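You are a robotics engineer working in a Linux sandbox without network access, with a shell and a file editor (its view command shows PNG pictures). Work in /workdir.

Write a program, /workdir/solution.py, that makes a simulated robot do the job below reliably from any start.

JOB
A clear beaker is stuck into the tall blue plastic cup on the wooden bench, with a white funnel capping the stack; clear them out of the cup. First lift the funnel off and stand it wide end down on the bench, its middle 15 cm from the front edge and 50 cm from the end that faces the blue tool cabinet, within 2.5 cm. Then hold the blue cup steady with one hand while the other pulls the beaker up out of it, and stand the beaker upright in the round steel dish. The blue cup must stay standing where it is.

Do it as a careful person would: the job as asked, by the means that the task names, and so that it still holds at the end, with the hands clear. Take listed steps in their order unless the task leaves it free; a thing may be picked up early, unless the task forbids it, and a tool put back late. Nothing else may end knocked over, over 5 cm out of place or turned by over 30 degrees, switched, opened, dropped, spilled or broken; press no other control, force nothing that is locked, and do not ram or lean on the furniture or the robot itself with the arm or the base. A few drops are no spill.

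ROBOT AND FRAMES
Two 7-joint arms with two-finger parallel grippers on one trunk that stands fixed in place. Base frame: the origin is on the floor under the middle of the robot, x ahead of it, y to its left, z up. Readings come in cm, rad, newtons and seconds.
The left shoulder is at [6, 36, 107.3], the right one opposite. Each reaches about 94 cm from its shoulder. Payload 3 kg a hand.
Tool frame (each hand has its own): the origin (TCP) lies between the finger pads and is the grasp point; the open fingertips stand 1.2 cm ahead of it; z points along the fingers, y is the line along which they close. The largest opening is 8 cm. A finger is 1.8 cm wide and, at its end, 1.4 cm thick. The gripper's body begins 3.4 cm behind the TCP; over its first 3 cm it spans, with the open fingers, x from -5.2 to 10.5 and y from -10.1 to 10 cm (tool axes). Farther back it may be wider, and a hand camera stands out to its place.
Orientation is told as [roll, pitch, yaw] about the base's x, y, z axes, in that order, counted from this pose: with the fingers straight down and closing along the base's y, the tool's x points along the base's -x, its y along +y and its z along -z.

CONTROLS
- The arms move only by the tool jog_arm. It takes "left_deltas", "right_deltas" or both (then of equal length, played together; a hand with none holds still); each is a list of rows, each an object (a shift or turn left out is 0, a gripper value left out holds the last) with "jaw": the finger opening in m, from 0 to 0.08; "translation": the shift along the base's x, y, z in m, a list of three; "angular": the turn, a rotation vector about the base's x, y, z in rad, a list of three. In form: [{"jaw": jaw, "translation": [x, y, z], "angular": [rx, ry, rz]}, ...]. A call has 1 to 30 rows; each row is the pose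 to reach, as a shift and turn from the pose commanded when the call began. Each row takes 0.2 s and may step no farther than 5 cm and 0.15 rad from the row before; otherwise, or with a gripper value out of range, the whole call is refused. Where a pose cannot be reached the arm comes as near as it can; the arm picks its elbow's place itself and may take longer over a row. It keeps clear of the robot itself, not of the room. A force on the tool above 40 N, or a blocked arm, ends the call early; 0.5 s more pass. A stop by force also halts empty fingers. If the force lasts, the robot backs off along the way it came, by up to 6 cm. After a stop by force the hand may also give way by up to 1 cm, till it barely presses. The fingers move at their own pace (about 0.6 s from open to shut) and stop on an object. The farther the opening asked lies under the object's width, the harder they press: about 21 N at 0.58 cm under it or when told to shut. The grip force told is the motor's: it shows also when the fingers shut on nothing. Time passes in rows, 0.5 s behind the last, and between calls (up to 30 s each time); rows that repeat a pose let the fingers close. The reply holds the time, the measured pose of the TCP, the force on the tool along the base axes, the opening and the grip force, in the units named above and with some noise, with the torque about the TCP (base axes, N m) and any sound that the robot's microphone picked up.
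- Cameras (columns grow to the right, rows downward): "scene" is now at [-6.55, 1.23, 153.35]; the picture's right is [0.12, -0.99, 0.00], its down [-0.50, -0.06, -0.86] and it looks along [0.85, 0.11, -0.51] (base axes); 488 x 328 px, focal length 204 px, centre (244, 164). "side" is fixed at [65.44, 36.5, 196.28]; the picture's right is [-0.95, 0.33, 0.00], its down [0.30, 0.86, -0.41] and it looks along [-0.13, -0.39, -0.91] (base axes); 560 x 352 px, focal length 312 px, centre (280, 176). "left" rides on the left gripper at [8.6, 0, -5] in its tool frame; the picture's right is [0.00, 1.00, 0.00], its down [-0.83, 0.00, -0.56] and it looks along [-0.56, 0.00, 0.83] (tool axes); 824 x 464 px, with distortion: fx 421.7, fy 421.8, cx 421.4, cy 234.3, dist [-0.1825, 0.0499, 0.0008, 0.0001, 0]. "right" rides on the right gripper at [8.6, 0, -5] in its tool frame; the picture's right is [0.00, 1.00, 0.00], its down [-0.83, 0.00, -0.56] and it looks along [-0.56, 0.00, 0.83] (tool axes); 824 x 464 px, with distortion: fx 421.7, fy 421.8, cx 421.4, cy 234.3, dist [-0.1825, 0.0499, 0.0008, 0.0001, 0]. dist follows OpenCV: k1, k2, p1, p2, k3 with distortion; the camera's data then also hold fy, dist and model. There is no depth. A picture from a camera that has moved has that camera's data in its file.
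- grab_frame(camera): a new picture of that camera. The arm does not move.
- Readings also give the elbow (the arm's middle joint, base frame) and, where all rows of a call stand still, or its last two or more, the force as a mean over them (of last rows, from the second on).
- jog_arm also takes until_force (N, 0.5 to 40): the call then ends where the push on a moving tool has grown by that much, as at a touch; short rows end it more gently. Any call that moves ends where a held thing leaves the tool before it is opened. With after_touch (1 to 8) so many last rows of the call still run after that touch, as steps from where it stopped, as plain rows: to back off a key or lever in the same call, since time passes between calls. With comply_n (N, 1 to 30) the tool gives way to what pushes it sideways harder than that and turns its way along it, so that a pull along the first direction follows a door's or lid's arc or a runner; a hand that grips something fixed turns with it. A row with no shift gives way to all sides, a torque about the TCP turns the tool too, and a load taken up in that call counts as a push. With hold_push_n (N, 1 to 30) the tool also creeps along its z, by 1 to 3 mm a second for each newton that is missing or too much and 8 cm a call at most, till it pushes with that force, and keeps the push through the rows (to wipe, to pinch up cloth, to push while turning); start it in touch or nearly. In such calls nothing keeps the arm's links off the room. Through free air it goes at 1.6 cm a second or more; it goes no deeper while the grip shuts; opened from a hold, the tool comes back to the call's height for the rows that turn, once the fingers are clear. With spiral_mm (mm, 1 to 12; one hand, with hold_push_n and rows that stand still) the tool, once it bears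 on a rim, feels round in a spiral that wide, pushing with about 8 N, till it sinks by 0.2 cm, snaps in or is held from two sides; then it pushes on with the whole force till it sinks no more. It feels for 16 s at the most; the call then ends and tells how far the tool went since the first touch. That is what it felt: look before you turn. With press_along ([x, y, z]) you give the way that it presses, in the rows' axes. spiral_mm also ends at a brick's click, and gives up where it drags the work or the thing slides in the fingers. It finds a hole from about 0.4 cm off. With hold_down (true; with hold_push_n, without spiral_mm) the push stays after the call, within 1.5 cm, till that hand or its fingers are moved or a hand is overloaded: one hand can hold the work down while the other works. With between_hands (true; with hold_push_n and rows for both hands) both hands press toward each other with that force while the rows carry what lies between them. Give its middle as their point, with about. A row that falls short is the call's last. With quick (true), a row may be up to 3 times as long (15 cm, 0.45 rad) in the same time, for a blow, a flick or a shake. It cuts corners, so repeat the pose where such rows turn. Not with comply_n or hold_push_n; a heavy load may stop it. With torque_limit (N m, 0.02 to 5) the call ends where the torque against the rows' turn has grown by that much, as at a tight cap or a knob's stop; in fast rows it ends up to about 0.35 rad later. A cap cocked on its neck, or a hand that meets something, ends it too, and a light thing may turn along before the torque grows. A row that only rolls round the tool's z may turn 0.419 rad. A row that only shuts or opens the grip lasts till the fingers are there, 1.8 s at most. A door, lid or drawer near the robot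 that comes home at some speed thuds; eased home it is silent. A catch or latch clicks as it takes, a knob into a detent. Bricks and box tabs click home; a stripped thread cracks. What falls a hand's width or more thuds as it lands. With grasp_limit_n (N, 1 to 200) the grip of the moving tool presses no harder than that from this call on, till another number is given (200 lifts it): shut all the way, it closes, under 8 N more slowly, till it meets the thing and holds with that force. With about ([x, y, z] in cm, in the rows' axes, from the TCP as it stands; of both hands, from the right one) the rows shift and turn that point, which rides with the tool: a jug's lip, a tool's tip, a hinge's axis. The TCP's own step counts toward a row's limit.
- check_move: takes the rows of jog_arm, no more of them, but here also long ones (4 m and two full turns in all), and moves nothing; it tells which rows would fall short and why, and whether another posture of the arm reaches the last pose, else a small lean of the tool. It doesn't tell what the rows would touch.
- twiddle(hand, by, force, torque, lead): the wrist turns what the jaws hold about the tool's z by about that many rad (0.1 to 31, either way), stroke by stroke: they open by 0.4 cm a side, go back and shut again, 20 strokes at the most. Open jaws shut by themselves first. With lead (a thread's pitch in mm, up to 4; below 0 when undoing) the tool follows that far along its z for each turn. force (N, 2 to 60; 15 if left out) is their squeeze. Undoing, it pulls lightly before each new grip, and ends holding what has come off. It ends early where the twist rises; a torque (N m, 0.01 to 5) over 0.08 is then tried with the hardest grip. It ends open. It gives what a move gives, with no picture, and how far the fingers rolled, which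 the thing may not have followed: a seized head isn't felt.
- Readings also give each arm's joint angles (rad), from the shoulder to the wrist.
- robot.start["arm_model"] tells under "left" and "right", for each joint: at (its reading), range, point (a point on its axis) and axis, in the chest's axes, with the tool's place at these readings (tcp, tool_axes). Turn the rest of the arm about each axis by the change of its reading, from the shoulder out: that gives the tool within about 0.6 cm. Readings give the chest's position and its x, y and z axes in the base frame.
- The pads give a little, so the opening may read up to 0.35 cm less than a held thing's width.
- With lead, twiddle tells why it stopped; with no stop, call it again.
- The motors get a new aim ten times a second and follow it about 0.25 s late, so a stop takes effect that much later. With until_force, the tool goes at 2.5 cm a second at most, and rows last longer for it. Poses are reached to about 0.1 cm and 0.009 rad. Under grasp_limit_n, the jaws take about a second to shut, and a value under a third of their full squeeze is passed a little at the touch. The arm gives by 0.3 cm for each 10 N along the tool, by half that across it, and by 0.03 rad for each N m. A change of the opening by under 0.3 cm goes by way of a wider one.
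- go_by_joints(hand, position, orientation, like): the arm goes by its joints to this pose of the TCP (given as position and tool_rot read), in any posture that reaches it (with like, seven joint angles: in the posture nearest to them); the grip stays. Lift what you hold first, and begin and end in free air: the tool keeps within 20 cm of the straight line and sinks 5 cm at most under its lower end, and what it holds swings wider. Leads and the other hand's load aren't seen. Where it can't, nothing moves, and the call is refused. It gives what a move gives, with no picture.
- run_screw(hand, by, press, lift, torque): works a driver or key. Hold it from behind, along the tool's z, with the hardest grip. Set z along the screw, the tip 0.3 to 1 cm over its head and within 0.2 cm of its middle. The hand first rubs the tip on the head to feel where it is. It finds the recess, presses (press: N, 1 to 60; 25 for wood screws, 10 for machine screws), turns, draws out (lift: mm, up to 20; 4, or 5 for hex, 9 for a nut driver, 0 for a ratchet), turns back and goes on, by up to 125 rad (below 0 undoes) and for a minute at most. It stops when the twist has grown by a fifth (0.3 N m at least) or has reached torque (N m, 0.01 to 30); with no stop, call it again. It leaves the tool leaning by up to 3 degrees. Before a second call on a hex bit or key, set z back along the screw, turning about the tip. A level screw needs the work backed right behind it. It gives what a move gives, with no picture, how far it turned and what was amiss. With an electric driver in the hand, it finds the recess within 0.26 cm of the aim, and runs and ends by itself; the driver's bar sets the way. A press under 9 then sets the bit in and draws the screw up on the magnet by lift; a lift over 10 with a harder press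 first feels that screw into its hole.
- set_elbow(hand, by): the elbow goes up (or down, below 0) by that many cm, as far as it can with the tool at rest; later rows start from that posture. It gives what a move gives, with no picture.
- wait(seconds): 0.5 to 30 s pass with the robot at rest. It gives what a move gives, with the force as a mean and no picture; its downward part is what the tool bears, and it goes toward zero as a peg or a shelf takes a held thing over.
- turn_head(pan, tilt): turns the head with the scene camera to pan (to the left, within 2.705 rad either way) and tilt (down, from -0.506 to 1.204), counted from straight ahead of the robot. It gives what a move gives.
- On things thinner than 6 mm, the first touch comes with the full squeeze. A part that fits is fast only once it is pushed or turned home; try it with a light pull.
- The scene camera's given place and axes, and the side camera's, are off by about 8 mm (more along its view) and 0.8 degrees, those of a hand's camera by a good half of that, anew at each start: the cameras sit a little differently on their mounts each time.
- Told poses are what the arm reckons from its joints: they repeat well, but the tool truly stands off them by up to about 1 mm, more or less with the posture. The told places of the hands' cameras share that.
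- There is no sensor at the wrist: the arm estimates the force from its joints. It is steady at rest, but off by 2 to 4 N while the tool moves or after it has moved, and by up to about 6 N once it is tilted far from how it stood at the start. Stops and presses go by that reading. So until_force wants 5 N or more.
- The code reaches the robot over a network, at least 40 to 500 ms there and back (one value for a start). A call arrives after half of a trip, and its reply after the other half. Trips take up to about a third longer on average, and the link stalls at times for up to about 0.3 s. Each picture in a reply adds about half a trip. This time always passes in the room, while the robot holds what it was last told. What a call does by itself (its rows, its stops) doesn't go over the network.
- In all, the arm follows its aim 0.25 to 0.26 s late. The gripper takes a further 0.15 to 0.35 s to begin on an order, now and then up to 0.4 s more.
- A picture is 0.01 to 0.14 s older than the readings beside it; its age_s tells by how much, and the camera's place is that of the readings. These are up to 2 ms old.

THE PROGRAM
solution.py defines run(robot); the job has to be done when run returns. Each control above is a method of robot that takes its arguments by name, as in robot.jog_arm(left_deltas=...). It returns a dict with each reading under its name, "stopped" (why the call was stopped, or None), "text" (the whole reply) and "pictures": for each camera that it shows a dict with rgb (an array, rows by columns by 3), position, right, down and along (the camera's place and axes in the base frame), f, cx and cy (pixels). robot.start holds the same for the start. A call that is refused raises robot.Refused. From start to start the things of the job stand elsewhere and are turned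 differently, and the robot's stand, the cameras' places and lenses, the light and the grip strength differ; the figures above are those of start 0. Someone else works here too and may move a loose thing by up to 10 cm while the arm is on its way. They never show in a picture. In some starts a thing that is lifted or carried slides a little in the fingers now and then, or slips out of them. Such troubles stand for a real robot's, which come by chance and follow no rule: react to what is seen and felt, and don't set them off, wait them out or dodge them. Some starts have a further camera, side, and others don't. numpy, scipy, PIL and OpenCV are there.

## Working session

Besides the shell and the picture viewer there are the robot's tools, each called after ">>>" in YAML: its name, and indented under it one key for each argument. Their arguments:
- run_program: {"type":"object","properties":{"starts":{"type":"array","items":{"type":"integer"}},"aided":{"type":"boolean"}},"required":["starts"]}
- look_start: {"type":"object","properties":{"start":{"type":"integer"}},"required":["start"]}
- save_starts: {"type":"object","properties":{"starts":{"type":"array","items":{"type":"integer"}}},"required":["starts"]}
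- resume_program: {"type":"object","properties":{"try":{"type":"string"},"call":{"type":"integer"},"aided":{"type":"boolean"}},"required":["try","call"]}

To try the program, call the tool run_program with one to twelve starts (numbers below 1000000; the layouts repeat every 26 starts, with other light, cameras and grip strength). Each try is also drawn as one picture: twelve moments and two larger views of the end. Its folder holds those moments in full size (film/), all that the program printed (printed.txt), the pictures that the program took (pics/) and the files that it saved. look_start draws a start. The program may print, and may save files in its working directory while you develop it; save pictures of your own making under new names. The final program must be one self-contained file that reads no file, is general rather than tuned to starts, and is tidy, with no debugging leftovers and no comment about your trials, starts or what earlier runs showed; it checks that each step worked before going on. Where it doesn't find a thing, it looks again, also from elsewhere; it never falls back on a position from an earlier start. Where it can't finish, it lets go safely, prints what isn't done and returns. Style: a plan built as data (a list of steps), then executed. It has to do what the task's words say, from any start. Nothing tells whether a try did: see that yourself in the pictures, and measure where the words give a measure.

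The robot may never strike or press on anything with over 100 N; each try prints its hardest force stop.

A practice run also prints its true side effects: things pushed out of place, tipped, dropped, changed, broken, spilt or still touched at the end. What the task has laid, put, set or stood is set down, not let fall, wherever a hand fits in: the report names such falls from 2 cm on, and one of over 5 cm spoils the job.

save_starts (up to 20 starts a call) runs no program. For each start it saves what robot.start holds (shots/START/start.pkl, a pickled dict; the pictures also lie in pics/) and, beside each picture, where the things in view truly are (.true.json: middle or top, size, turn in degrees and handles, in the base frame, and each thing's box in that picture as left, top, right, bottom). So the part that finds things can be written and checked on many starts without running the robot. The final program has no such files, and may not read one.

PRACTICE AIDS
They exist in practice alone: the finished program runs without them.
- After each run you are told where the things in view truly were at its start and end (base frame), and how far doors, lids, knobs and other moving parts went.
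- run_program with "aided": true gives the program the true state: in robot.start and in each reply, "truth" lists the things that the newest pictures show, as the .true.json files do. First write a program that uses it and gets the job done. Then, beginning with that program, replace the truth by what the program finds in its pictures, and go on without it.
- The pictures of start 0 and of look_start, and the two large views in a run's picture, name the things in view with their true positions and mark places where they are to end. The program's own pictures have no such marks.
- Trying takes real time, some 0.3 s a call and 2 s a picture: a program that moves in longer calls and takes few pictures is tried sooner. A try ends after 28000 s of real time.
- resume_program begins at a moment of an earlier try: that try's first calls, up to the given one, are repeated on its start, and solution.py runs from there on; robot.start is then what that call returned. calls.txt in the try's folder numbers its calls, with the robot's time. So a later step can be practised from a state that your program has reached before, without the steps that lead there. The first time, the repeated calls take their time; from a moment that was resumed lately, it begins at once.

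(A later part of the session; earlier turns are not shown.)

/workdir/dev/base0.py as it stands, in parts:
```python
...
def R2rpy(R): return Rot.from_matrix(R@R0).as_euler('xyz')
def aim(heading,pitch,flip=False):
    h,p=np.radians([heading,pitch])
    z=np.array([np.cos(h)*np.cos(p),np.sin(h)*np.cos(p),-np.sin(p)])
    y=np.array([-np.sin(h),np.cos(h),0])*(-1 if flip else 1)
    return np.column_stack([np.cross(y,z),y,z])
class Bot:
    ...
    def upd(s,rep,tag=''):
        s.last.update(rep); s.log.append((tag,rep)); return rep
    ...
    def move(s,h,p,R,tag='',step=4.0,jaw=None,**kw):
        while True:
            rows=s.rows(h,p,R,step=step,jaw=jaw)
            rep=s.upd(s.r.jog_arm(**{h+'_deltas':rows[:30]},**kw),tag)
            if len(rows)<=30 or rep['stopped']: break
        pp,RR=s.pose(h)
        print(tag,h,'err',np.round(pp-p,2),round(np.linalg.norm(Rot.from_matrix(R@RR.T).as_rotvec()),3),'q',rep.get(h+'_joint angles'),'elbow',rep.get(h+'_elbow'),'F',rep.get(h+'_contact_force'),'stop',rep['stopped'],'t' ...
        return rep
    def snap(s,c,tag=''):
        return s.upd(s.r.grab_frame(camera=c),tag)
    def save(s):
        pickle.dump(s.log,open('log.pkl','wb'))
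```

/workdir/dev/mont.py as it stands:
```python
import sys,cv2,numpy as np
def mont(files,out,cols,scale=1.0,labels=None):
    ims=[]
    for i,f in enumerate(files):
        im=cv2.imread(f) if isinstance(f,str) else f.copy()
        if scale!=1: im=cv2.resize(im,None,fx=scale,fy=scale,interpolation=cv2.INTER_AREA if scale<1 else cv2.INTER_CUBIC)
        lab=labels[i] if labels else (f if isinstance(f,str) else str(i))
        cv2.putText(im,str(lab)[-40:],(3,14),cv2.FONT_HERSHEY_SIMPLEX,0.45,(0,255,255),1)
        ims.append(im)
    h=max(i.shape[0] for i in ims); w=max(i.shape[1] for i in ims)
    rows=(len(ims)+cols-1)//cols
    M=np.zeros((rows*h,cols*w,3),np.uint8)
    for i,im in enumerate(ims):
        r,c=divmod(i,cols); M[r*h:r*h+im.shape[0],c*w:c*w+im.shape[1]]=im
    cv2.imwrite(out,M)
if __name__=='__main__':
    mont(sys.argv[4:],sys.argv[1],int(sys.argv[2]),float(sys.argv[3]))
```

View /workdir/dev/m1.png

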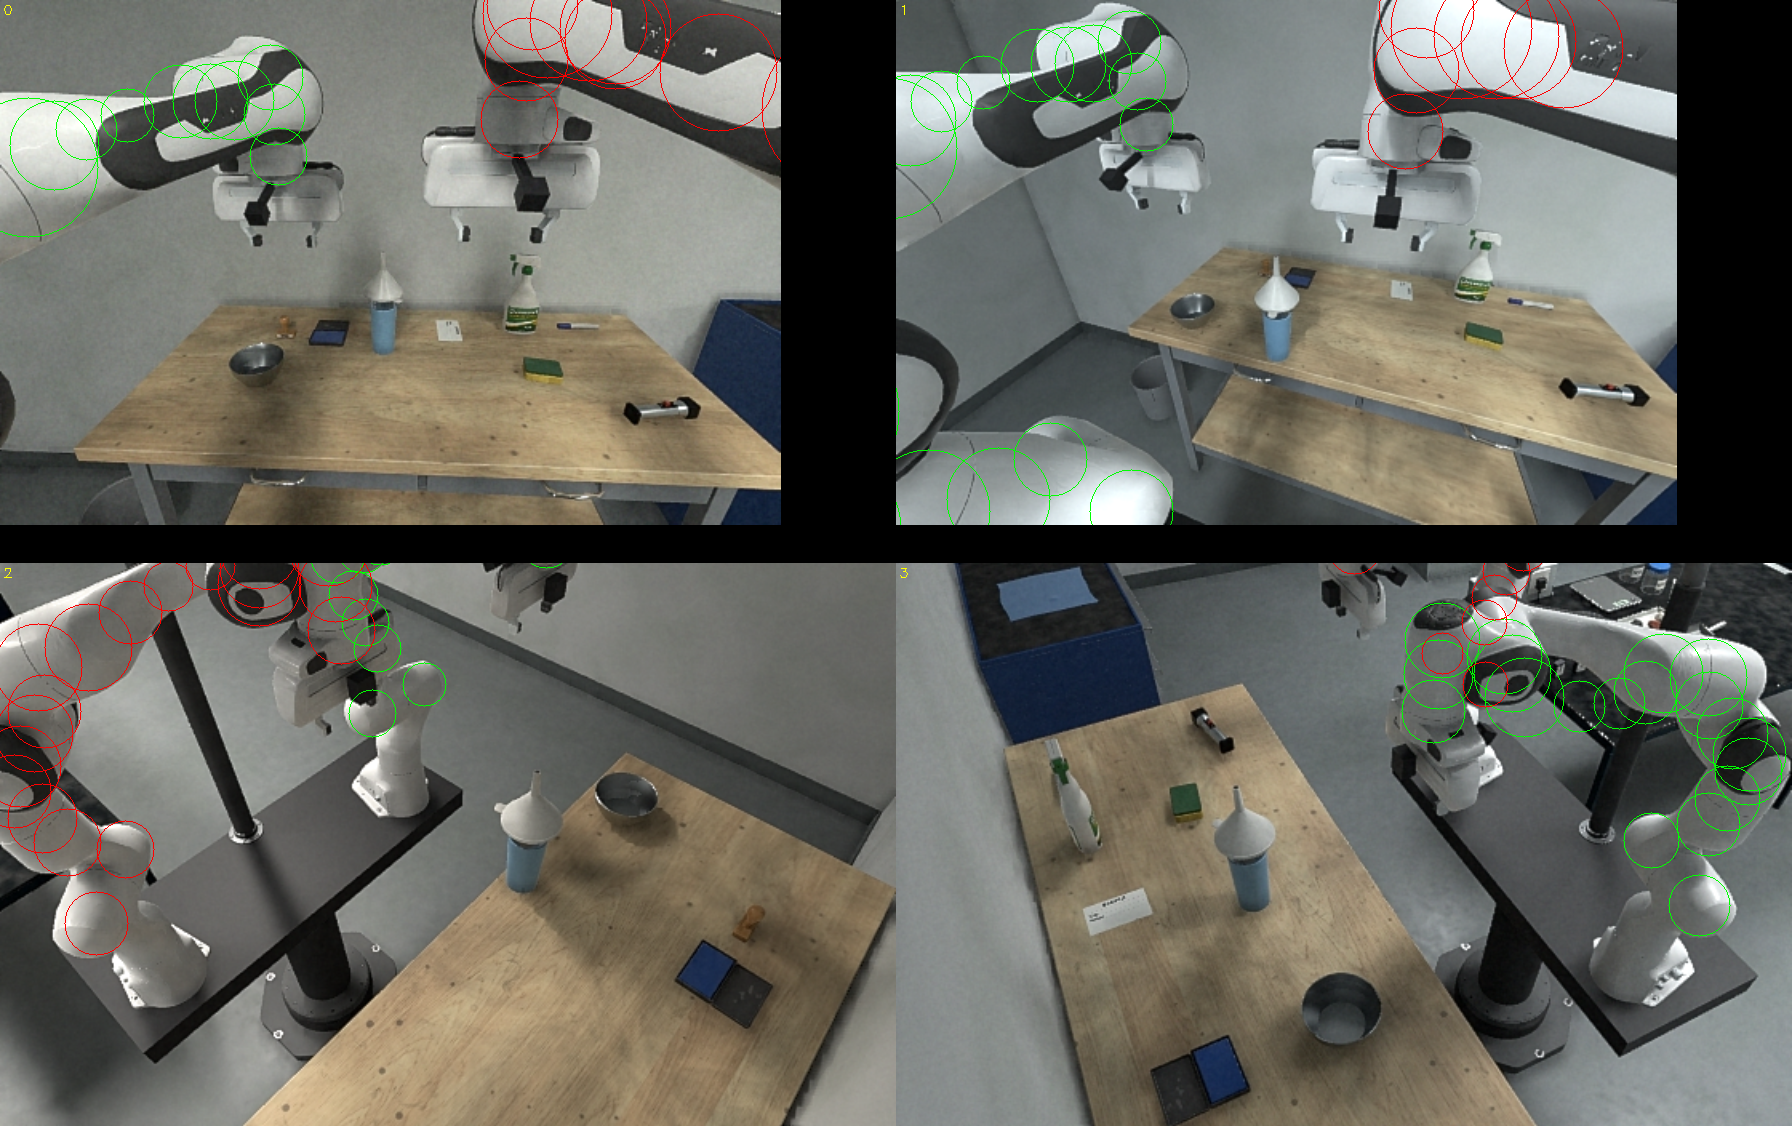

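```bash
cd /workdir; cat > dev/kin1.py <<'E'
def skew(a):
    return np.array([[0,-a[2],a[1]],[a[2],0,-a[0]],[-a[1],a[0],0]])
class Arm:
    def __init__(s,m,chest=(0,0,107.3)):
        s.lo,s.hi=np.array(m['range']).T
        s.pt=np.array(m['point'])+chest; a=np.array(m['axis']); s.ax=a/np.linalg.norm(a,axis=1)[:,None]
        s.tcp=np.array(m['tcp'])+chest; U,_,V=np.linalg.svd(np.array(m['tool_axes']).T); s.R=U@V
        s.at=np.array(m['at']); s.K=[skew(a) for a in s.ax]
    def chain(s,q):
        q=np.atleast_2d(q); n=len(q); R=np.tile(np.eye(3),(n,1,1)); t=np.zeros((n,3)); T=[]
        for i in range(7):
            a=(q[:,i]-s.at[i])[:,None,None]
            Ri=np.eye(3)+np.sin(a)*s.K[i]+(1-np.cos(a))*(s.K[i]@s.K[i])
            Rn=R@Ri; t=t+R@s.pt[i]-Rn@s.pt[i]; R=Rn; T.append((R,t))
        return T
    def fk(s,q):
        T=s.chain(q); R,t=T[-1]; p=R@s.tcp+t
        A=np.stack([r@a for (r,_),a in zip(T,s.ax)],1); P=np.stack([r@c+u for (r,u),c in zip(T,s.pt)],1)
        J=np.concatenate([np.cross(A,p[:,None]-P)/100,A],2).transpose(0,2,1)
        return p,R@s.R,J
    def ik(s,q,p,R,n=40,damp=1e-4):
        q=np.atleast_2d(q).copy()
        for k in range(n+1):
            pp,RR,J=s.fk(q); e=np.concatenate([(p-pp)/100,Rot.from_matrix(R@RR.transpose(0,2,1)).as_rotvec()],1)
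            if k==n: break
            d=(J.transpose(0,2,1)@np.linalg.solve(J@J.transpose(0,2,1)+damp*np.eye(6),e[...,None]))[...,0]
            d*=np.minimum(1,0.3/np.maximum(np.abs(d).max(1),1e-9))[:,None]
            q=np.clip(q+d,s.lo,s.hi)
        return q,np.linalg.norm(e[:,:3],axis=1)*100+np.linalg.norm(e[:,3:],axis=1)*20
E
cat > dev/t4.py <<'E'
import sys; sys.path.insert(0,'dev')
from base0 import *
exec(open('dev/kin1.py').read())
np.set_printoptions(precision=2,suppress=True,linewidth=150)
S=pickle.load(open('shots/0/start.pkl','rb'))
arms={h:Arm(S['arm_model'][h]) for h in('left','right')}
rng=np.random.default_rng(0)
def show(h,p,R):
    a=arms[h]; seeds=np.array([0.3,0.3,0,1.4,0,1.2,-0.8])+rng.normal(size=(60,7))*[.5,.4,.9,.3,1,.4,1.3]
    q,e=a.ik(np.clip(seeds,a.lo,a.hi),np.array(p),R); q=q[e<0.05]
    T=a.chain(q); el=T[3][0]@a.pt[3]+T[3][1]; wr=T[4][0]@a.pt[4]+T[4][1]
    for i in np.argsort(el[:,1])[::4]: print(q[i],el[i],wr[i])
print('cup'); show('right',[73,-8,101],aim(15,20))
print('cup'); show('right',[73,-8,98],aim(20,0,True))
print('beaker'); show('left',[73.7,-7.9,110.5],aim(-50,55))
print('beaker up'); show('left',[73.7,-7.9,110.5],aim(-50,55,True))
E
python3 dev/t4.py
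```

```text
cup
[-0.83  1.73  1.6   2.02 -2.78  1.    1.21] [ 33.13 -53.57 102.61] [ 55.32 -21.26 105.18]
[-0.59  0.75  1.1   1.91 -2.6   0.59  2.08] [ 30.25 -43.45 127.86] [ 57.61 -20.09 112.08]
[-0.59  0.75  1.1   1.91 -2.6   0.59  2.08] [ 30.25 -43.45 127.86] [ 57.61 -20.09 112.08]
[-0.59  0.75  1.1   1.91 -2.6   0.59  2.08] [ 30.25 -43.45 127.87] [ 57.61 -20.09 112.09]
[ 0.31  0.42  0.09  1.82 -2.75  0.34 -3.51] [ 25.17 -29.19 132.85] [ 57.74 -15.35 115.8 ]
[ 1.57  1.15 -1.32  1.84  2.68  0.39 -1.61] [ 14.08  -6.33 118.32] [ 52.05  -4.52 108.4 ]
cup
beaker
[ 1.29  1.61 -2.    1.36  2.17  1.58 -0.81] [ 22.08   7.67 109.61] [ 57.99   0.89 123.98]
[ 1.34  1.01 -1.32  1.33  1.43  1.08 -0.91] [ 20.16  10.82 122.52] [ 57.91   0.13 124.35]
[ 1.06  0.66 -0.69  1.37  0.86  0.77 -0.77] [ 22.55  17.37 128.41] [ 58.05   1.2  123.84]
[ 0.88  0.59 -0.43  1.39  0.65  0.69 -0.68] [ 23.79  19.85 129.42] [ 58.22   1.88 123.55]
[ 0.81  0.57 -0.34  1.4   0.57  0.67 -0.65] [ 24.24  20.69 129.65] [ 58.3    2.15 123.44]
[ 0.62  0.55 -0.08  1.41  0.38  0.63 -0.55] [ 25.48  22.9  130.  ] [ 58.58   2.91 123.16]
[ 0.53  0.55  0.03  1.42  0.29  0.61 -0.51] [ 26.04  23.85 130.04] [ 58.74   3.26 123.05]
[ 0.46  0.55  0.12  1.42  0.22  0.61 -0.47] [ 26.52  24.64 130.02] [ 58.89   3.56 122.95]
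[ 0.4   0.55  0.2   1.42  0.15  0.6  -0.43] [ 26.96  25.34 129.97] [ 59.04   3.83 122.87]
[ 0.38  0.55  0.23  1.42  0.13  0.6  -0.42] [ 27.1   25.57 129.94] [ 59.09   3.92 122.85]
[ 0.3   0.57  0.33  1.42  0.04  0.59 -0.37] [ 27.68  26.47 129.79] [ 59.3    4.28 122.75]
[ 0.19  0.59  0.47  1.42 -0.09  0.6  -0.3 ] [ 28.55  27.79 129.45] [ 59.66   4.8  122.63]
[ 0.14  0.61  0.54  1.42 -0.16  0.6  -0.26] [ 29.01  28.45 129.21] [ 59.85   5.06 122.58]
[ 0.05  0.64  0.66  1.42 -0.28  0.61 -0.19] [ 29.85  29.64 128.68] [ 60.22   5.51 122.5 ]
[-0.12  0.77  0.94  1.4  -0.6   0.68 -0.03] [ 32.06  32.49 126.67] [ 61.21   6.52 122.41]
beaker up
[ 0.39  0.55  0.21  1.42  0.14  0.6  -3.57] [ 26.99  25.42 129.97] [ 59.04   3.87 122.86]
[ 0.26  0.57  0.38  1.43 -0.01  0.59 -3.48] [ 28.01  27.   129.68] [ 59.43   4.49 122.69]
[ 0.16  0.6   0.51  1.42 -0.13  0.6  -3.42] [ 28.81  28.18 129.32] [ 59.76   4.96 122.59]
[ 0.07  0.64  0.64  1.42 -0.26  0.61 -3.35] [ 29.71  29.46 128.78] [ 60.15   5.45 122.5 ]
[-0.13  0.77  0.94  1.4  -0.61  0.68 -3.17] [ 32.1   32.56 126.62] [ 61.22   6.55 122.4 ]
[-0.22  0.9   1.15  1.37 -0.86  0.77 -3.06] [ 33.87  34.53 124.26] [ 61.95   7.13 122.41]
```

```bash
cd /workdir; cat > dev/e2.py <<'E'
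def run(robot):
    import warnings; warnings.simplefilter('ignore')
    np.set_printoptions(precision=3,suppress=True,linewidth=150)
    b=Bot(robot); arms={h:Arm(robot.start['arm_model'][h]) for h in('left','right')}
    def gbj(h,q):
        p,R,_=arms[h].fk(np.array(q)); t=b.last['time_s']
        try: rep=b.upd(robot.go_by_joints(hand=h,position=list(p[0]),orientation=list(R2rpy(R[0])),like=list(q)),'gbj')
        except robot.Refused as e: print('refused',e); return
        print('gbj',p[0],np.array(rep[h+'_joint angles'])-q,rep['time_s']-t,rep['stopped'],rep['text'][:80].replace('\n','|'))
    def jaw(h,w,**kw):
        rep=b.upd(robot.jog_arm(**{h+'_deltas':[{'jaw':w/100}]},**kw),'jaw')
        print('jaw',h,rep[h+'_gripper_width'],rep[h+'_grasp_force'],rep[h+'_contact_force'],rep['time_s'],rep['stopped'],[k for k in rep if k not in robot.start])
    def tr(c,tag):
        rep=b.snap(c,tag); print(tag,[(t['name'],t.get('centre'),t.get('tilt'),t.get('foot_top_z')) for t in rep['truth'] if 'bench' not in t['name']])
    R=aim(20,60); z=R[:,2]; g=np.array([73.8,-7.9,119.3])
    b.move('right',g-10*z,R,'pre'); tr('right','funnel pre')
    b.move('right',g,R,'in',step=2); tr('right','funnel in'); jaw('right',0); tr('right','funnel held')
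    b.move('right',g+[0,0,7],R,'lift',step=1.5); tr('right','funnel up')
    b.move('right',[63.5,-25,126],R,'carry'); b.move('right',[63.5,-25,102.5],R,'low'); tr('right','funnel low')
    b.move('right',[63.5,-25,99],R,'touch',step=.5,until_force=5); tr('right','funnel down')
    jaw('right',8); b.move('right',np.array([63.5,-25,100.3])-10*z,R,'back'); tr('right','funnel left')
    b.move('right',[50,-30,135],R,'up')
    g=np.array([73.7,-7.9,110.5]); R=aim(-50,55); z=R[:,2]
    R2=aim(-20,45); b.move('left',g-12*R2[:,2],R2,'l0'); tr('left','beaker0')
    R2=aim(-40,80); b.move('left',g-12*R2[:,2],R2,'l1'); tr('left','beaker1')
    b.move('left',g-12*z,R,'l2'); tr('left','beaker2')
    b.move('left',[55,15,135],R,'l3')
    a=arms['right']; Rc=aim(5,0,True); c=np.array([73.7,-7.9,97.5])-.6*Rc[:,2]
    seeds=np.array([0.3,0.5,0,1.8,2.6,0.2,0.5])+np.random.default_rng(0).normal(size=(100,7))*[.5,.4,.9,.3,.2,.4,1]; seeds[::2,4]*=-1
    q,e=a.ik(np.clip(seeds,a.lo,a.hi),c,Rc); q=q[e<.05]; T=a.chain(q); wr=T[4][0]@a.pt[4]+T[4][1]; print(len(q))
    if len(q):
        q=q[np.argmax(np.minimum(wr[:,2]-100,20*(np.minimum(q-a.lo,a.hi-q).min(1))))]; print('cup posture',q)
        for k in range(1,11): q=a.ik(q,c-k*Rc[:,2],Rc,3)[0][0]
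        for k in range(1,21): q=a.ik(q,c-10*Rc[:,2]+[0,0,k],Rc,3)[0][0]
        print('stage',q); q0=np.array(b.last['right_joint angles'])
        for f in(.25,.5,.75,1): gbj('right',q0+(q-q0)*f)
        b.move('right',c-10*Rc[:,2],Rc,'cup pre'); tr('right','cup pre'); tr('side','cup pre')
        b.move('right',c,Rc,'cup in',step=1.5); tr('right','cup in'); jaw('right',0); tr('right','cup held')
        b.move('left',g-10*z,R,'l4'); tr('left','beaker pre')
        b.move('left',g,R,'l5',step=1.5); tr('left','beaker in'); jaw('left',0); tr('left','beaker held'); tr('side','both')
        for k in range(12):
            rep=b.upd(robot.jog_arm(left_deltas=[{'translation':[0,0,.003 if k<8 else .015]}]),'pull')
            print(rep['left_position'],rep['left_contact_force'],rep['right_position'],rep['right_contact_force'],rep['left_gripper_width'],rep['right_gripper_width'],rep['stopped'],[(k,rep[k]) for k in rep if k not in robot.start and 'allow' not in k])
        tr('left','pulled'); tr('right','pulled'); tr('scene','pulled')
    b.save()
E
cat dev/base0.py dev/kin1.py dev/e2.py > solution.py
```

```text
(no output)
```

>>> run_program:
  starts: [0]
  aided: true

```text
start 0: the program ran to its end; ended at 70 s after 57 calls; force stops 0; side effects: beaker is still touched; water cup is still touched; picture: runs/004_start0/film.png
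truly, at the start (base frame, cm): funnel middle [73.4, -8.9, 115.2], turned -110.0 degrees; side bench top top [81.5, 0.0, 90.0], turned -90.0 degrees; water cup middle [73.7, -7.9, 97.5], turned -110.0 degrees; lab beaker middle [73.8, -7.8, 107.3], turned -110.0 degrees; steel dish middle [59.9, 27.4, 93.0], turned -77.0 degrees
truly, at the end (base frame, cm): funnel middle [63.0, -26.0, 96.2], turned -111.0 degrees; side bench top top [81.5, 0.0, 90.0], turned -90.0 degrees; water cup middle [73.7, -7.8, 97.5], turned -110.0 degrees; lab beaker middle [73.8, -7.6, 115.7], turned -110.0 degrees; steel dish middle [59.9, 27.4, 93.0], turned -77.0 degrees; sponge middle [78.0, -33.0, 91.6]; sample card middle [100.0, -10.0, 90.0], turned 180.0 degrees; right side bench drawer middle [68.8, -32.9, 77.8], slid to 0.0 (shut 0.0, open 41.5); spray bottle trigger middle [101.0, -29.4, 112.5], turned to -0.0 degrees (shut 0.0, open 20.0); ink pad middle [96.0, 21.9, 90.8], turned -90.0 degrees; spray bottle middle [101.0, -33.0, 103.5], turned -90.0 degrees
truly, parts that move: spray bottle trigger turns from 0 (shut) to 20 (open) degrees: -0 at the start, -0 to -0 on the way, -0 at the end; torch switch slides from 0 (shut) to 10 (open) mm: 0 at the start, 0 to 0 on the way, 0 at the end; right side bench drawer slides from 0 (shut) to 415 (open) mm: 0 at the start, 0 to 0 on the way, 0 at the end
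92, 97.74] [2.6, -0.9, 6.9] 7.05 7.17 None []
[73.81, -7.94, 111.37] [0.1, -0.7, -1.4] [73.14, -7.87, 97.48] [2.5, -0.2, 1.7] 7.05 7.17 None []
[73.81, -7.93, 111.64] [-0.5, -1.4, -1.3] [73.14, -7.88, 97.48] [2.3, 0.2, 1.3] 7.05 7.17 None []
[73.8, -7.94, 111.92] [-0.7, -1.5, -1.4] [73.14, -7.88, 97.48] [2.2, 0.0, 1.0] 7.05 7.17 None []
[73.83, -7.93, 112.23] [-0.5, -1.0, -1.2] [73.14, -7.88, 97.48] [2.3, 0.1, 1.2] 7.05 7.17 None []
[73.82, -7.95, 112.51] [-0.4, -1.3, -2.0] [73.14, -7.88, 97.48] [2.3, 0.0, 0.7] 7.05 7.17 None []
[73.82, -7.84, 112.9] [-0.7, -0.3, -1.2] [73.14, -7.88, 97.48] [1.9, 0.0, 0.6] 7.05 7.17 None []
[73.76, -7.86, 114.32] [0.2, -1.4, -1.0] [73.14, -7.89, 97.48] [2.6, -0.4, 0.4] 7.05 7.17 None []
[73.84, -7.84, 115.88] [0.4, -1.0, -0.4] [73.14, -7.88, 97.48] [2.6, 0.0, 0.8] 7.05 7.17 None []
[73.76, -7.87, 117.37] [-0.2, -0.6, -2.0] [73.13, -7.88, 97.48] [2.5, 0.6, -0.2] 7.05 7.17 None []
[73.78, -7.88, 118.84] [-1.8, -1.3, -2.3] [73.14, -7.88, 97.48] [2.4, 0.4, 0.2] 7.05 7.17 None []
pulled [('funnel', [63.0, -26.0, 96.2], 0, [90.0, 102.5]), ('water cup', [73.7, -7.8, 97.5], 0, [90.0, 105.0]), ('lab beaker', [73.8, -7.6, 115.6], 0, [110.8, 120.4]), ('steel dish', [59.9, 27.4, 93.0], 0, [90.0, 96.0]), ('sponge', [78.0, -33.0, 91.6], None, None), ('sample card', [100.0, -10.0, 90.0], 0, [90.0, 90.0]), ('spray bottle trigger', [101.0, -29.4, 112.5], None, None), ('ink pad', [96.0, 21.9, 90.8], 0, [90.0, 91.6]), ('spray bottle', [101.0, -33.0, 103.5], 0, [90.0, 117.0])]
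pulled [('funnel', [63.0, -26.0, 96.2], 0, [90.0, 102.5]), ('water cup', [73.7, -7.8, 97.5], 0, [90.0, 105.0]), ('lab beaker', [73.8, -7.6, 115.7], 0, [110.9, 120.4]), ('steel dish', [59.9, 27.4, 93.0], 0, [90.0, 96.0]), ('sponge', [78.0, -33.0, 91.6], None, None), ('sample card', [100.0, -10.0, 90.0], 0, [90.0, 90.0]), ('spray bottle trigger', [101.0, -29.4, 112.5], None, None), ('ink pad', [96.0, 21.9, 90.8], 0, [90.0, 91.6]), ('spray bottle', [101.0, -33.0, 103.5], 0, [90.0, 117.0])]
pulled [('funnel', [63.0, -26.0, 96.2], 0, [90.0, 102.5]), ('water cup', [73.7, -7.8, 97.5], 0, [90.0, 105.0]), ('lab beaker', [73.8, -7.6, 115.7], 0, [110.9, 120.5]), ('steel dish', [59.9, 27.4, 93.0], 0, [90.0, 96.0]), ('sponge', [78.0, -33.0, 91.6], None, None), ('sample card', [100.0, -10.0, 90.0], 0, [90.0, 90.0]), ('spray bottle trigger', [101.0, -29.4, 112.5], None, None), ('ink pad', [96.0, 21.9, 90.8], 0, [90.0, 91.6]), ('spray bottle', [101.0, -33.0, 103.5], 0, [90.0, 117.0])]
```

```bash
cd /workdir; cut -c1-215 runs/004_start0/printed.txt | head -58; ls runs/004_start0/pics/*.png
```

```text
pre right err [-0.04  0.03 -0.02] 0.005 q [0.283, 0.101, 0.129, 1.592, -0.056, 0.93, 0.075] elbow [16.6, -31.78, 137.88] F [1.9, 1.0, 0.0] stop None t 2.7 pics []
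funnel pre [('funnel', [73.4, -8.9, 115.2], 2, [108.8, 121.6]), ('water cup', [73.7, -7.9, 97.5], 0, [90.0, 105.0]), ('lab beaker', [73.8, -7.8, 107.3], 0, [102.5, 112.0]), ('steel dish', [59.9, 27.4, 93.0], 0, [90.
in right err [ 0.03 -0.06  0.05] 0.006 q [0.286, 0.267, 0.124, 1.588, -0.077, 0.763, 0.091] elbow [21.3, -30.38, 135.61] F [2.5, 0.5, -0.2] stop None t 4.9 pics []
funnel in [('funnel', [73.4, -8.9, 115.2], 2, [108.8, 121.6]), ('water cup', [73.7, -7.9, 97.5], 0, [90.0, 105.0]), ('lab beaker', [73.8, -7.8, 107.3], 0, [102.5, 112.0]), ('steel dish', [59.9, 27.4, 93.0], 0, [90.0
jaw right 1.65 21.9 [2.0, 1.3, -0.2] 6.9 None ['left_mean force', 'right_mean force', "right joints allow a turn about the tool's z of"]
funnel held [('funnel', [73.3, -8.9, 115.2], 2, [108.8, 121.7]), ('water cup', [73.7, -7.9, 97.5], 0, [90.0, 105.0]), ('lab beaker', [73.8, -7.8, 107.3], 0, [102.5, 112.0]), ('steel dish', [59.9, 27.4, 93.0], 0, [90
lift right err [ 0.    0.02 -0.07] 0.004 q [0.29, 0.271, 0.129, 1.407, -0.073, 0.942, 0.084] elbow [21.4, -30.29, 135.59] F [3.0, -0.6, 0.4] stop None t 9.1 pics []
funnel up [('funnel', [73.3, -8.8, 122.2], 2, [115.7, 128.6]), ('water cup', [73.7, -7.9, 97.5], 0, [90.0, 105.0]), ('lab beaker', [73.8, -7.8, 107.3], 0, [102.5, 112.0]), ('steel dish', [59.9, 27.4, 93.0], 0, [90.0
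carry right err [-0.06  0.01  0.03] 0.004 q [0.148, -0.213, 0.021, 2.0, 0.12, 0.843, -0.237] elbow [7.42, -35.59, 139.89] F [2.9, 0.3, 0.5] stop None t 11.5 pics []
low right err [-0.02  0.    0.14] 0.005 q [0.183, 0.01, 0.021, 2.377, 0.284, 0.244, -0.403] elbow [14.4, -34.32, 138.8] F [1.1, -0.8, 0.3] stop None t 13.5 pics []
funnel low [('funnel', [63.0, -26.0, 98.5], 1, [92.1, 104.9]), ('water cup', [73.7, -7.9, 97.5], 0, [90.0, 105.0]), ('lab beaker', [73.8, -7.8, 107.3], 0, [102.5, 112.0]), ('steel dish', [59.9, 27.4, 93.0], 0, [90.0
touch right err [ 0.09 -0.02  1.34] 0.004 q [0.18, 0.056, 0.037, 2.384, 0.361, 0.194, -0.469] elbow [15.78, -33.91, 138.39] F [0.0, -0.1, 1.1] stop stopped in row 7 (right hand): the force on the tool changed by as 
funnel down [('funnel', [63.0, -26.0, 96.3], 0, [90.0, 102.5]), ('water cup', [73.7, -7.9, 97.5], 0, [90.0, 105.0]), ('lab beaker', [73.8, -7.8, 107.3], 0, [102.5, 112.0]), ('steel dish', [59.9, 27.4, 93.0], 0, [90.
jaw right 7.98 0.0 [0.0, -0.3, 0.6] 18.2 None ['left_mean force', 'right_mean force', "right joints allow a turn about the tool's z of"]
back right err [-0.09 -0.01  0.01] 0.006 q [0.141, -0.241, 0.035, 2.477, 0.23, 0.398, -0.356] elbow [6.4, -35.7, 139.98] F [1.5, -0.1, -0.9] stop None t 19.9 pics []
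funnel left [('funnel', [63.0, -26.0, 96.2], 0, [90.0, 102.5]), ('water cup', [73.7, -7.9, 97.5], 0, [90.0, 105.0]), ('lab beaker', [73.8, -7.8, 107.3], 0, [102.5, 112.0]), ('steel dish', [59.9, 27.4, 93.0], 0, [90.
up right err [0.05 0.02 0.  ] 0.003 q [0.094, -0.6, -0.005, 2.108, 0.14, 1.131, -0.29] elbow [-5.01, -37.11, 138.0] F [2.8, 0.6, 0.0] stop None t 22.7 pics []
l0 left err [-0.06  0.01  0.  ] 0.005 q [0.363, 0.183, 0.255, 1.817, -0.546, 0.424, 0.661] elbow [18.0, 29.18, 136.91] F [-1.1, -1.1, 0.6] stop None t 26.0 pics []
beaker0 [('funnel', [63.0, -26.0, 96.2], 0, [90.0, 102.5]), ('water cup', [73.7, -7.9, 97.5], 0, [90.0, 105.0]), ('lab beaker', [73.8, -7.8, 107.3], 0, [102.5, 112.0]), ('steel dish', [59.9, 27.4, 93.0], 0, [90.0, 9
l1 left err [-0.81  0.19 -0.54] 0.086 q [0.463, 0.846, 0.347, 0.494, -0.267, 1.574, -0.026] elbow [30.49, 20.61, 122.39] F [0.2, -1.4, -0.4] stop None t 28.6 pics []
beaker1 [('funnel', [63.0, -26.0, 96.2], 0, [90.0, 102.5]), ('water cup', [73.7, -7.9, 97.5], 0, [90.0, 105.0]), ('lab beaker', [73.8, -7.8, 107.3], 0, [102.5, 112.0]), ('steel dish', [59.9, 27.4, 93.0], 0, [90.0, 9
l2 left err [-0.02 -0.02  0.05] 0.004 q [0.164, 0.29, 0.408, 1.585, 0.124, 0.714, -0.421] elbow [21.49, 30.1, 135.41] F [-0.5, -1.0, -0.8] stop None t 30.8 pics []
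beaker2 [('funnel', [63.0, -26.0, 96.2], 0, [90.0, 102.5]), ('water cup', [73.7, -7.9, 97.5], 0, [90.0, 105.0]), ('lab beaker', [73.8, -7.8, 107.3], 0, [102.5, 112.0]), ('steel dish', [59.9, 27.4, 93.0], 0, [90.0, 9
l3 left err [0.03 0.09 0.03] 0.005 q [0.012, -0.363, 0.237, 1.918, 0.478, 1.096, -0.731] elbow [2.2, 34.1, 139.7] F [-0.8, -1.2, -1.1] stop None t 33.4 pics []
49
cup posture [ 1.316  0.781 -0.933  1.918 -2.531  0.701  0.163]
stage [ 2.299  0.272 -1.852  2.195 -2.467  0.558 -0.319]
gbj [ 59.125 -33.983 123.875] [-0.031  0.008  0.027 -0.002  0.013 -0.    -0.012] 1.8000000000000043 None time_s: 35.2|left_position: [55.03, 15.07, 135.06]|left_tool_rot: [-0.002, -0.61
gbj [ 65.671 -29.518 115.033] [-0.081  0.017  0.075  0.     0.017 -0.011 -0.012] 1.8999999999999986 None time_s: 37.1|left_position: [55.05, 15.08, 135.04]|left_tool_rot: [-0.002, -0.61
gbj [ 67.387 -19.626 112.783] [-0.08  -0.014  0.086  0.001 -0.012  0.015  0.001] 1.8999999999999986 None time_s: 39.0|left_position: [55.04, 15.06, 135.04]|left_tool_rot: [-0.002, -0.61
gbj [ 63.14   -8.824 117.5  ] [-0.055  0.053  0.039 -0.012 -0.006 -0.036  0.05 ] 1.8999999999999986 None time_s: 40.9|left_position: [55.04, 15.06, 135.04]|left_tool_rot: [-0.002, -0.61
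cup pre right err [-0.06 -0.07 -0.02] 0.002 q [1.6, 0.593, -1.045, 2.271, -2.484, 0.853, 0.108] elbow [12.51, -14.7, 131.19] F [3.6, 0.8, 1.2] stop None t 42.8 pics []
cup pre [('funnel', [63.0, -26.0, 96.2], 0, [90.0, 102.5]), ('water cup', [73.7, -7.9, 97.5], 0, [90.0, 105.0]), ('lab beaker', [73.8, -7.8, 107.3], 0, [102.5, 112.0]), ('steel dish', [59.9, 27.4, 93.0], 0, [90.0, 9
cup pre [('funnel', [63.0, -26.0, 96.2], 0, [90.0, 102.5]), ('water cup', [73.7, -7.9, 97.5], 0, [90.0, 105.0]), ('lab beaker', [73.8, -7.8, 107.3], 0, [102.5, 112.0]), ('steel dish', [59.9, 27.4, 93.0], 0, [90.0, 9
cup in right err [0.02 0.07 0.01] 0.002 q [1.316, 0.784, -0.934, 1.915, -2.527, 0.696, 0.161] elbow [18.9, -12.7, 126.2] F [1.1, 0.0, 3.5] stop None t 45.8 pics []
cup in [('funnel', [63.0, -26.0, 96.2], 0, [90.0, 102.5]), ('water cup', [73.7, -7.9, 97.5], 0, [90.0, 105.0]), ('lab beaker', [73.8, -7.8, 107.3], 0, [102.5, 112.0]), ('steel dish', [59.9, 27.4, 93.0], 0, [90.0, 96
jaw right 7.17 20.8 [1.7, 0.3, 3.2] 48.1 None ['left_mean force', 'right_mean force', "right joints allow a turn about the tool's z of"]
cup held [('funnel', [63.0, -26.0, 96.2], 0, [90.0, 102.5]), ('water cup', [73.7, -7.8, 97.5], 0, [90.0, 105.0]), ('lab beaker', [73.8, -7.7, 107.3], 0, [102.5, 112.0]), ('steel dish', [59.9, 27.4, 93.0], 0, [90.0, 
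l4 left err [-0.11 -0.01  0.01] 0.003 q [0.18, 0.332, 0.405, 1.571, 0.106, 0.688, -0.407] elbow [22.61, 29.71, 134.7] F [0.5, 0.0, 0.1] stop None t 50.9 pics []
beaker pre [('funnel', [63.0, -26.0, 96.2], 0, [90.0, 102.5]), ('water cup', [73.7, -7.9, 97.5], 0, [90.0, 105.0]), ('lab beaker', [73.8, -7.7, 107.3], 0, [102.5, 112.0]), ('steel dish', [59.9, 27.4, 93.0], 0, [90.0
l5 left err [ 0.11 -0.04  0.  ] 0.008 q [0.276, 0.574, 0.361, 1.419, 0.007, 0.595, -0.361] elbow [27.98, 26.78, 129.59] F [-0.9, -1.8, 0.3] stop None t 53.5 pics []
beaker in [('funnel', [63.0, -26.0, 96.2], 0, [90.0, 102.5]), ('water cup', [73.7, -7.8, 97.5], 0, [90.0, 105.0]), ('lab beaker', [73.7, -7.7, 107.3], 0, [102.5, 112.0]), ('steel dish', [59.9, 27.4, 93.0], 0, [90.0,
jaw left 7.05 21.2 [-1.4, -0.9, 0.1] 55.7 None ['left_mean force', 'right_mean force', "left joints allow a turn about the tool's z of"]
beaker held [('funnel', [63.0, -26.0, 96.2], 0, [90.0, 102.5]), ('water cup', [73.7, -7.8, 97.5], 0, [90.0, 105.0]), ('lab beaker', [73.8, -7.7, 107.3], 1, [102.5, 112.1]), ('steel dish', [59.9, 27.4, 93.0], 0, [90.
both [('funnel', [63.0, -26.0, 96.2], 0, [90.0, 102.5]), ('water cup', [73.7, -7.8, 97.5], 0, [90.0, 105.0]), ('lab beaker', [73.8, -7.7, 107.3], 1, [102.5, 112.1]), ('steel dish', [59.9, 27.4, 93.0], 0, [90.0, 96.0
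[73.81, -7.93, 110.58] [-1.0, -0.8, -4.6] [73.18, -7.88, 97.58] [2.4, -0.1, 4.4] 7.05 7.17 None []
[73.86, -7.96, 110.74] [-0.7, -1.3, -7.0] [73.2, -7.92, 97.74] [2.6, -0.9, 6.9] 7.05 7.17 None []
[73.81, -7.94, 111.37] [0.1, -0.7, -1.4] [73.14, -7.87, 97.48] [2.5, -0.2, 1.7] 7.05 7.17 None []
[73.81, -7.93, 111.64] [-0.5, -1.4, -1.3] [73.14, -7.88, 97.48] [2.3, 0.2, 1.3] 7.05 7.17 None []
[73.8, -7.94, 111.92] [-0.7, -1.5, -1.4] [73.14, -7.88, 97.48] [2.2, 0.0, 1.0] 7.05 7.17 None []
[73.83, -7.93, 112.23] [-0.5, -1.0, -1.2] [73.14, -7.88, 97.48] [2.3, 0.1, 1.2] 7.05 7.17 None []
[73.82, -7.95, 112.51] [-0.4, -1.3, -2.0] [73.14, -7.88, 97.48] [2.3, 0.0, 0.7] 7.05 7.17 None []
[73.82, -7.84, 112.9] [-0.7, -0.3, -1.2] [73.14, -7.88, 97.48] [1.9, 0.0, 0.6] 7.05 7.17 None []
[73.76, -7.86, 114.32] [0.2, -1.4, -1.0] [73.14, -7.89, 97.48] [2.6, -0.4, 0.4] 7.05 7.17 None []
[73.84, -7.84, 115.88] [0.4, -1.0, -0.4] [73.14, -7.88, 97.48] [2.6, 0.0, 0.8] 7.05 7.17 None []
[73.76, -7.87, 117.37] [-0.2, -0.6, -2.0] [73.13, -7.88, 97.48] [2.5, 0.6, -0.2] 7.05 7.17 None []
[73.78, -7.88, 118.84] [-1.8, -1.3, -2.3] [73.14, -7.88, 97.48] [2.4, 0.4, 0.2] 7.05 7.17 None []
pulled [('funnel', [63.0, -26.0, 96.2], 0, [90.0, 102.5]), ('water cup', [73.7, -7.8, 97.5], 0, [90.0, 105.0]), ('lab beaker', [73.8, -7.6, 115.6], 0, [110.8, 120.4]), ('steel dish', [59.9, 27.4, 93.0], 0, [90.0, 96
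runs/004_start0/pics/000_left.png
runs/004_start0/pics/000_right.png
runs/004_start0/pics/000_scene.png
runs/004_start0/pics/000_side.png
runs/004_start0/pics/002_right.png
runs/004_start0/pics/004_right.png
runs/004_start0/pics/007_right.png
runs/004_start0/pics/009_right.png
runs/004_start0/pics/013_right.png
runs/004_start0/pics/015_right.png
runs/004_start0/pics/019_right.png
runs/004_start0/pics/023_left.png
runs/004_start0/pics/025_left.png
runs/004_start0/pics/027_left.png
runs/004_start0/pics/037_right.png
runs/004_start0/pics/038_side.png
runs/004_start0/pics/040_right.png
runs/004_start0/pics/043_right.png
runs/004_start0/pics/045_left.png
runs/004_start0/pics/048_left.png
runs/004_start0/pics/050_left.png
runs/004_start0/pics/051_side.png
runs/004_start0/pics/066_left.png
runs/004_start0/pics/067_right.png
runs/004_start0/pics/068_scene.png
```

```bash
cd /workdir; R=runs/004_start0/pics; python3 dev/mont.py dev/m1.png 2 1 $R/002_right.png $R/013_right.png $R/023_left.png $R/025_left.png $R/045_left.png $R/048_left.png $R/037_right.png $R/067_right.png
```

```text
(no output)
```

View /workdir/dev/m1.png

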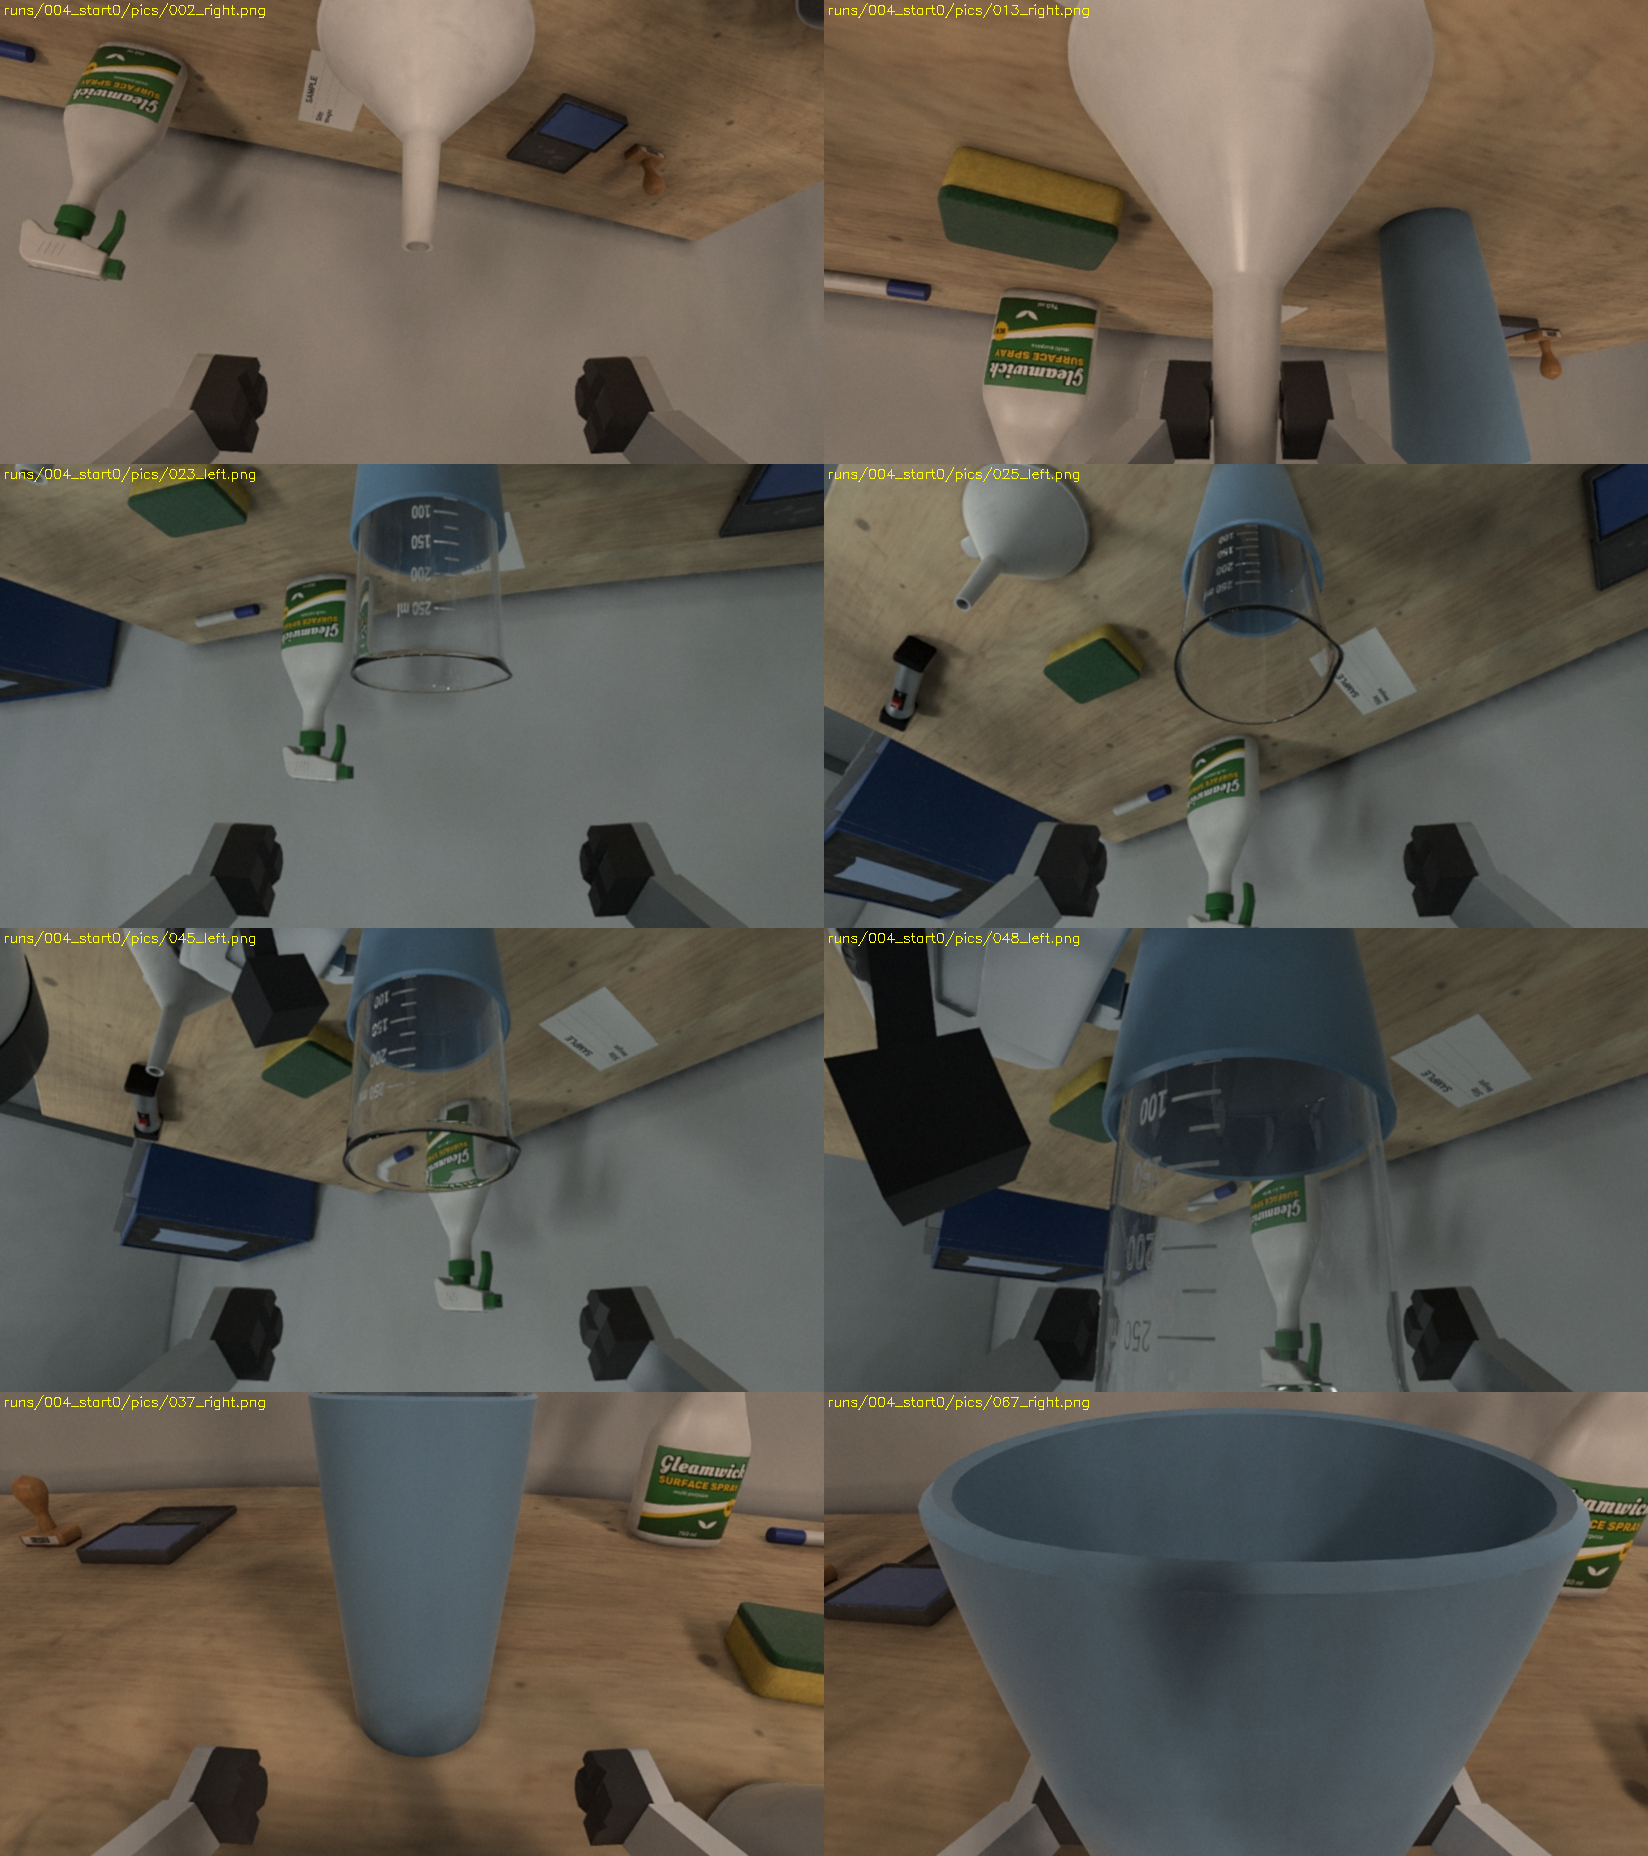

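```bash
cd /workdir; cat > dev/t5.py <<'E'
import sys; sys.path.insert(0,'dev')
import cv2,numpy as np
from mont import mont
def crop(f,x0,y0=330,w=150,h=134,s=5):
    im=cv2.imread(f)[y0:y0+h,x0:x0+w].astype(np.float32)/255
    im=(np.clip(im*1.5,0,1)**0.6*255).astype(np.uint8)
    im=cv2.resize(im,None,fx=s,fy=s,interpolation=cv2.INTER_CUBIC)
    for x in range(x0//10*10+10,x0+w,20): cv2.putText(im,str(x),(int((x-x0+.5)*s),30),0,0.4,(0,255,255)); cv2.line(im,(int((x-x0+.5)*s),20),(int((x-x0+.5)*s),40),(0,255,255))
    for y in range(y0//10*10+10,y0+h,20): cv2.putText(im,str(y),(12,int((y-y0+.5)*s)),0,0.4,(0,255,255)); cv2.line(im,(0,int((y-y0+.5)*s)),(12,int((y-y0+.5)*s)),(0,255,255))
    return im
mont([crop('runs/004_start0/pics/037_right.png',150),crop('runs/004_start0/pics/037_right.png',550),crop('runs/003_start0/pics/017_right.png',350),crop('runs/004_start0/pics/002_right.png',150)],'dev/m1.png',2)
E
python3 dev/t5.py
```

```text
(no output)
```

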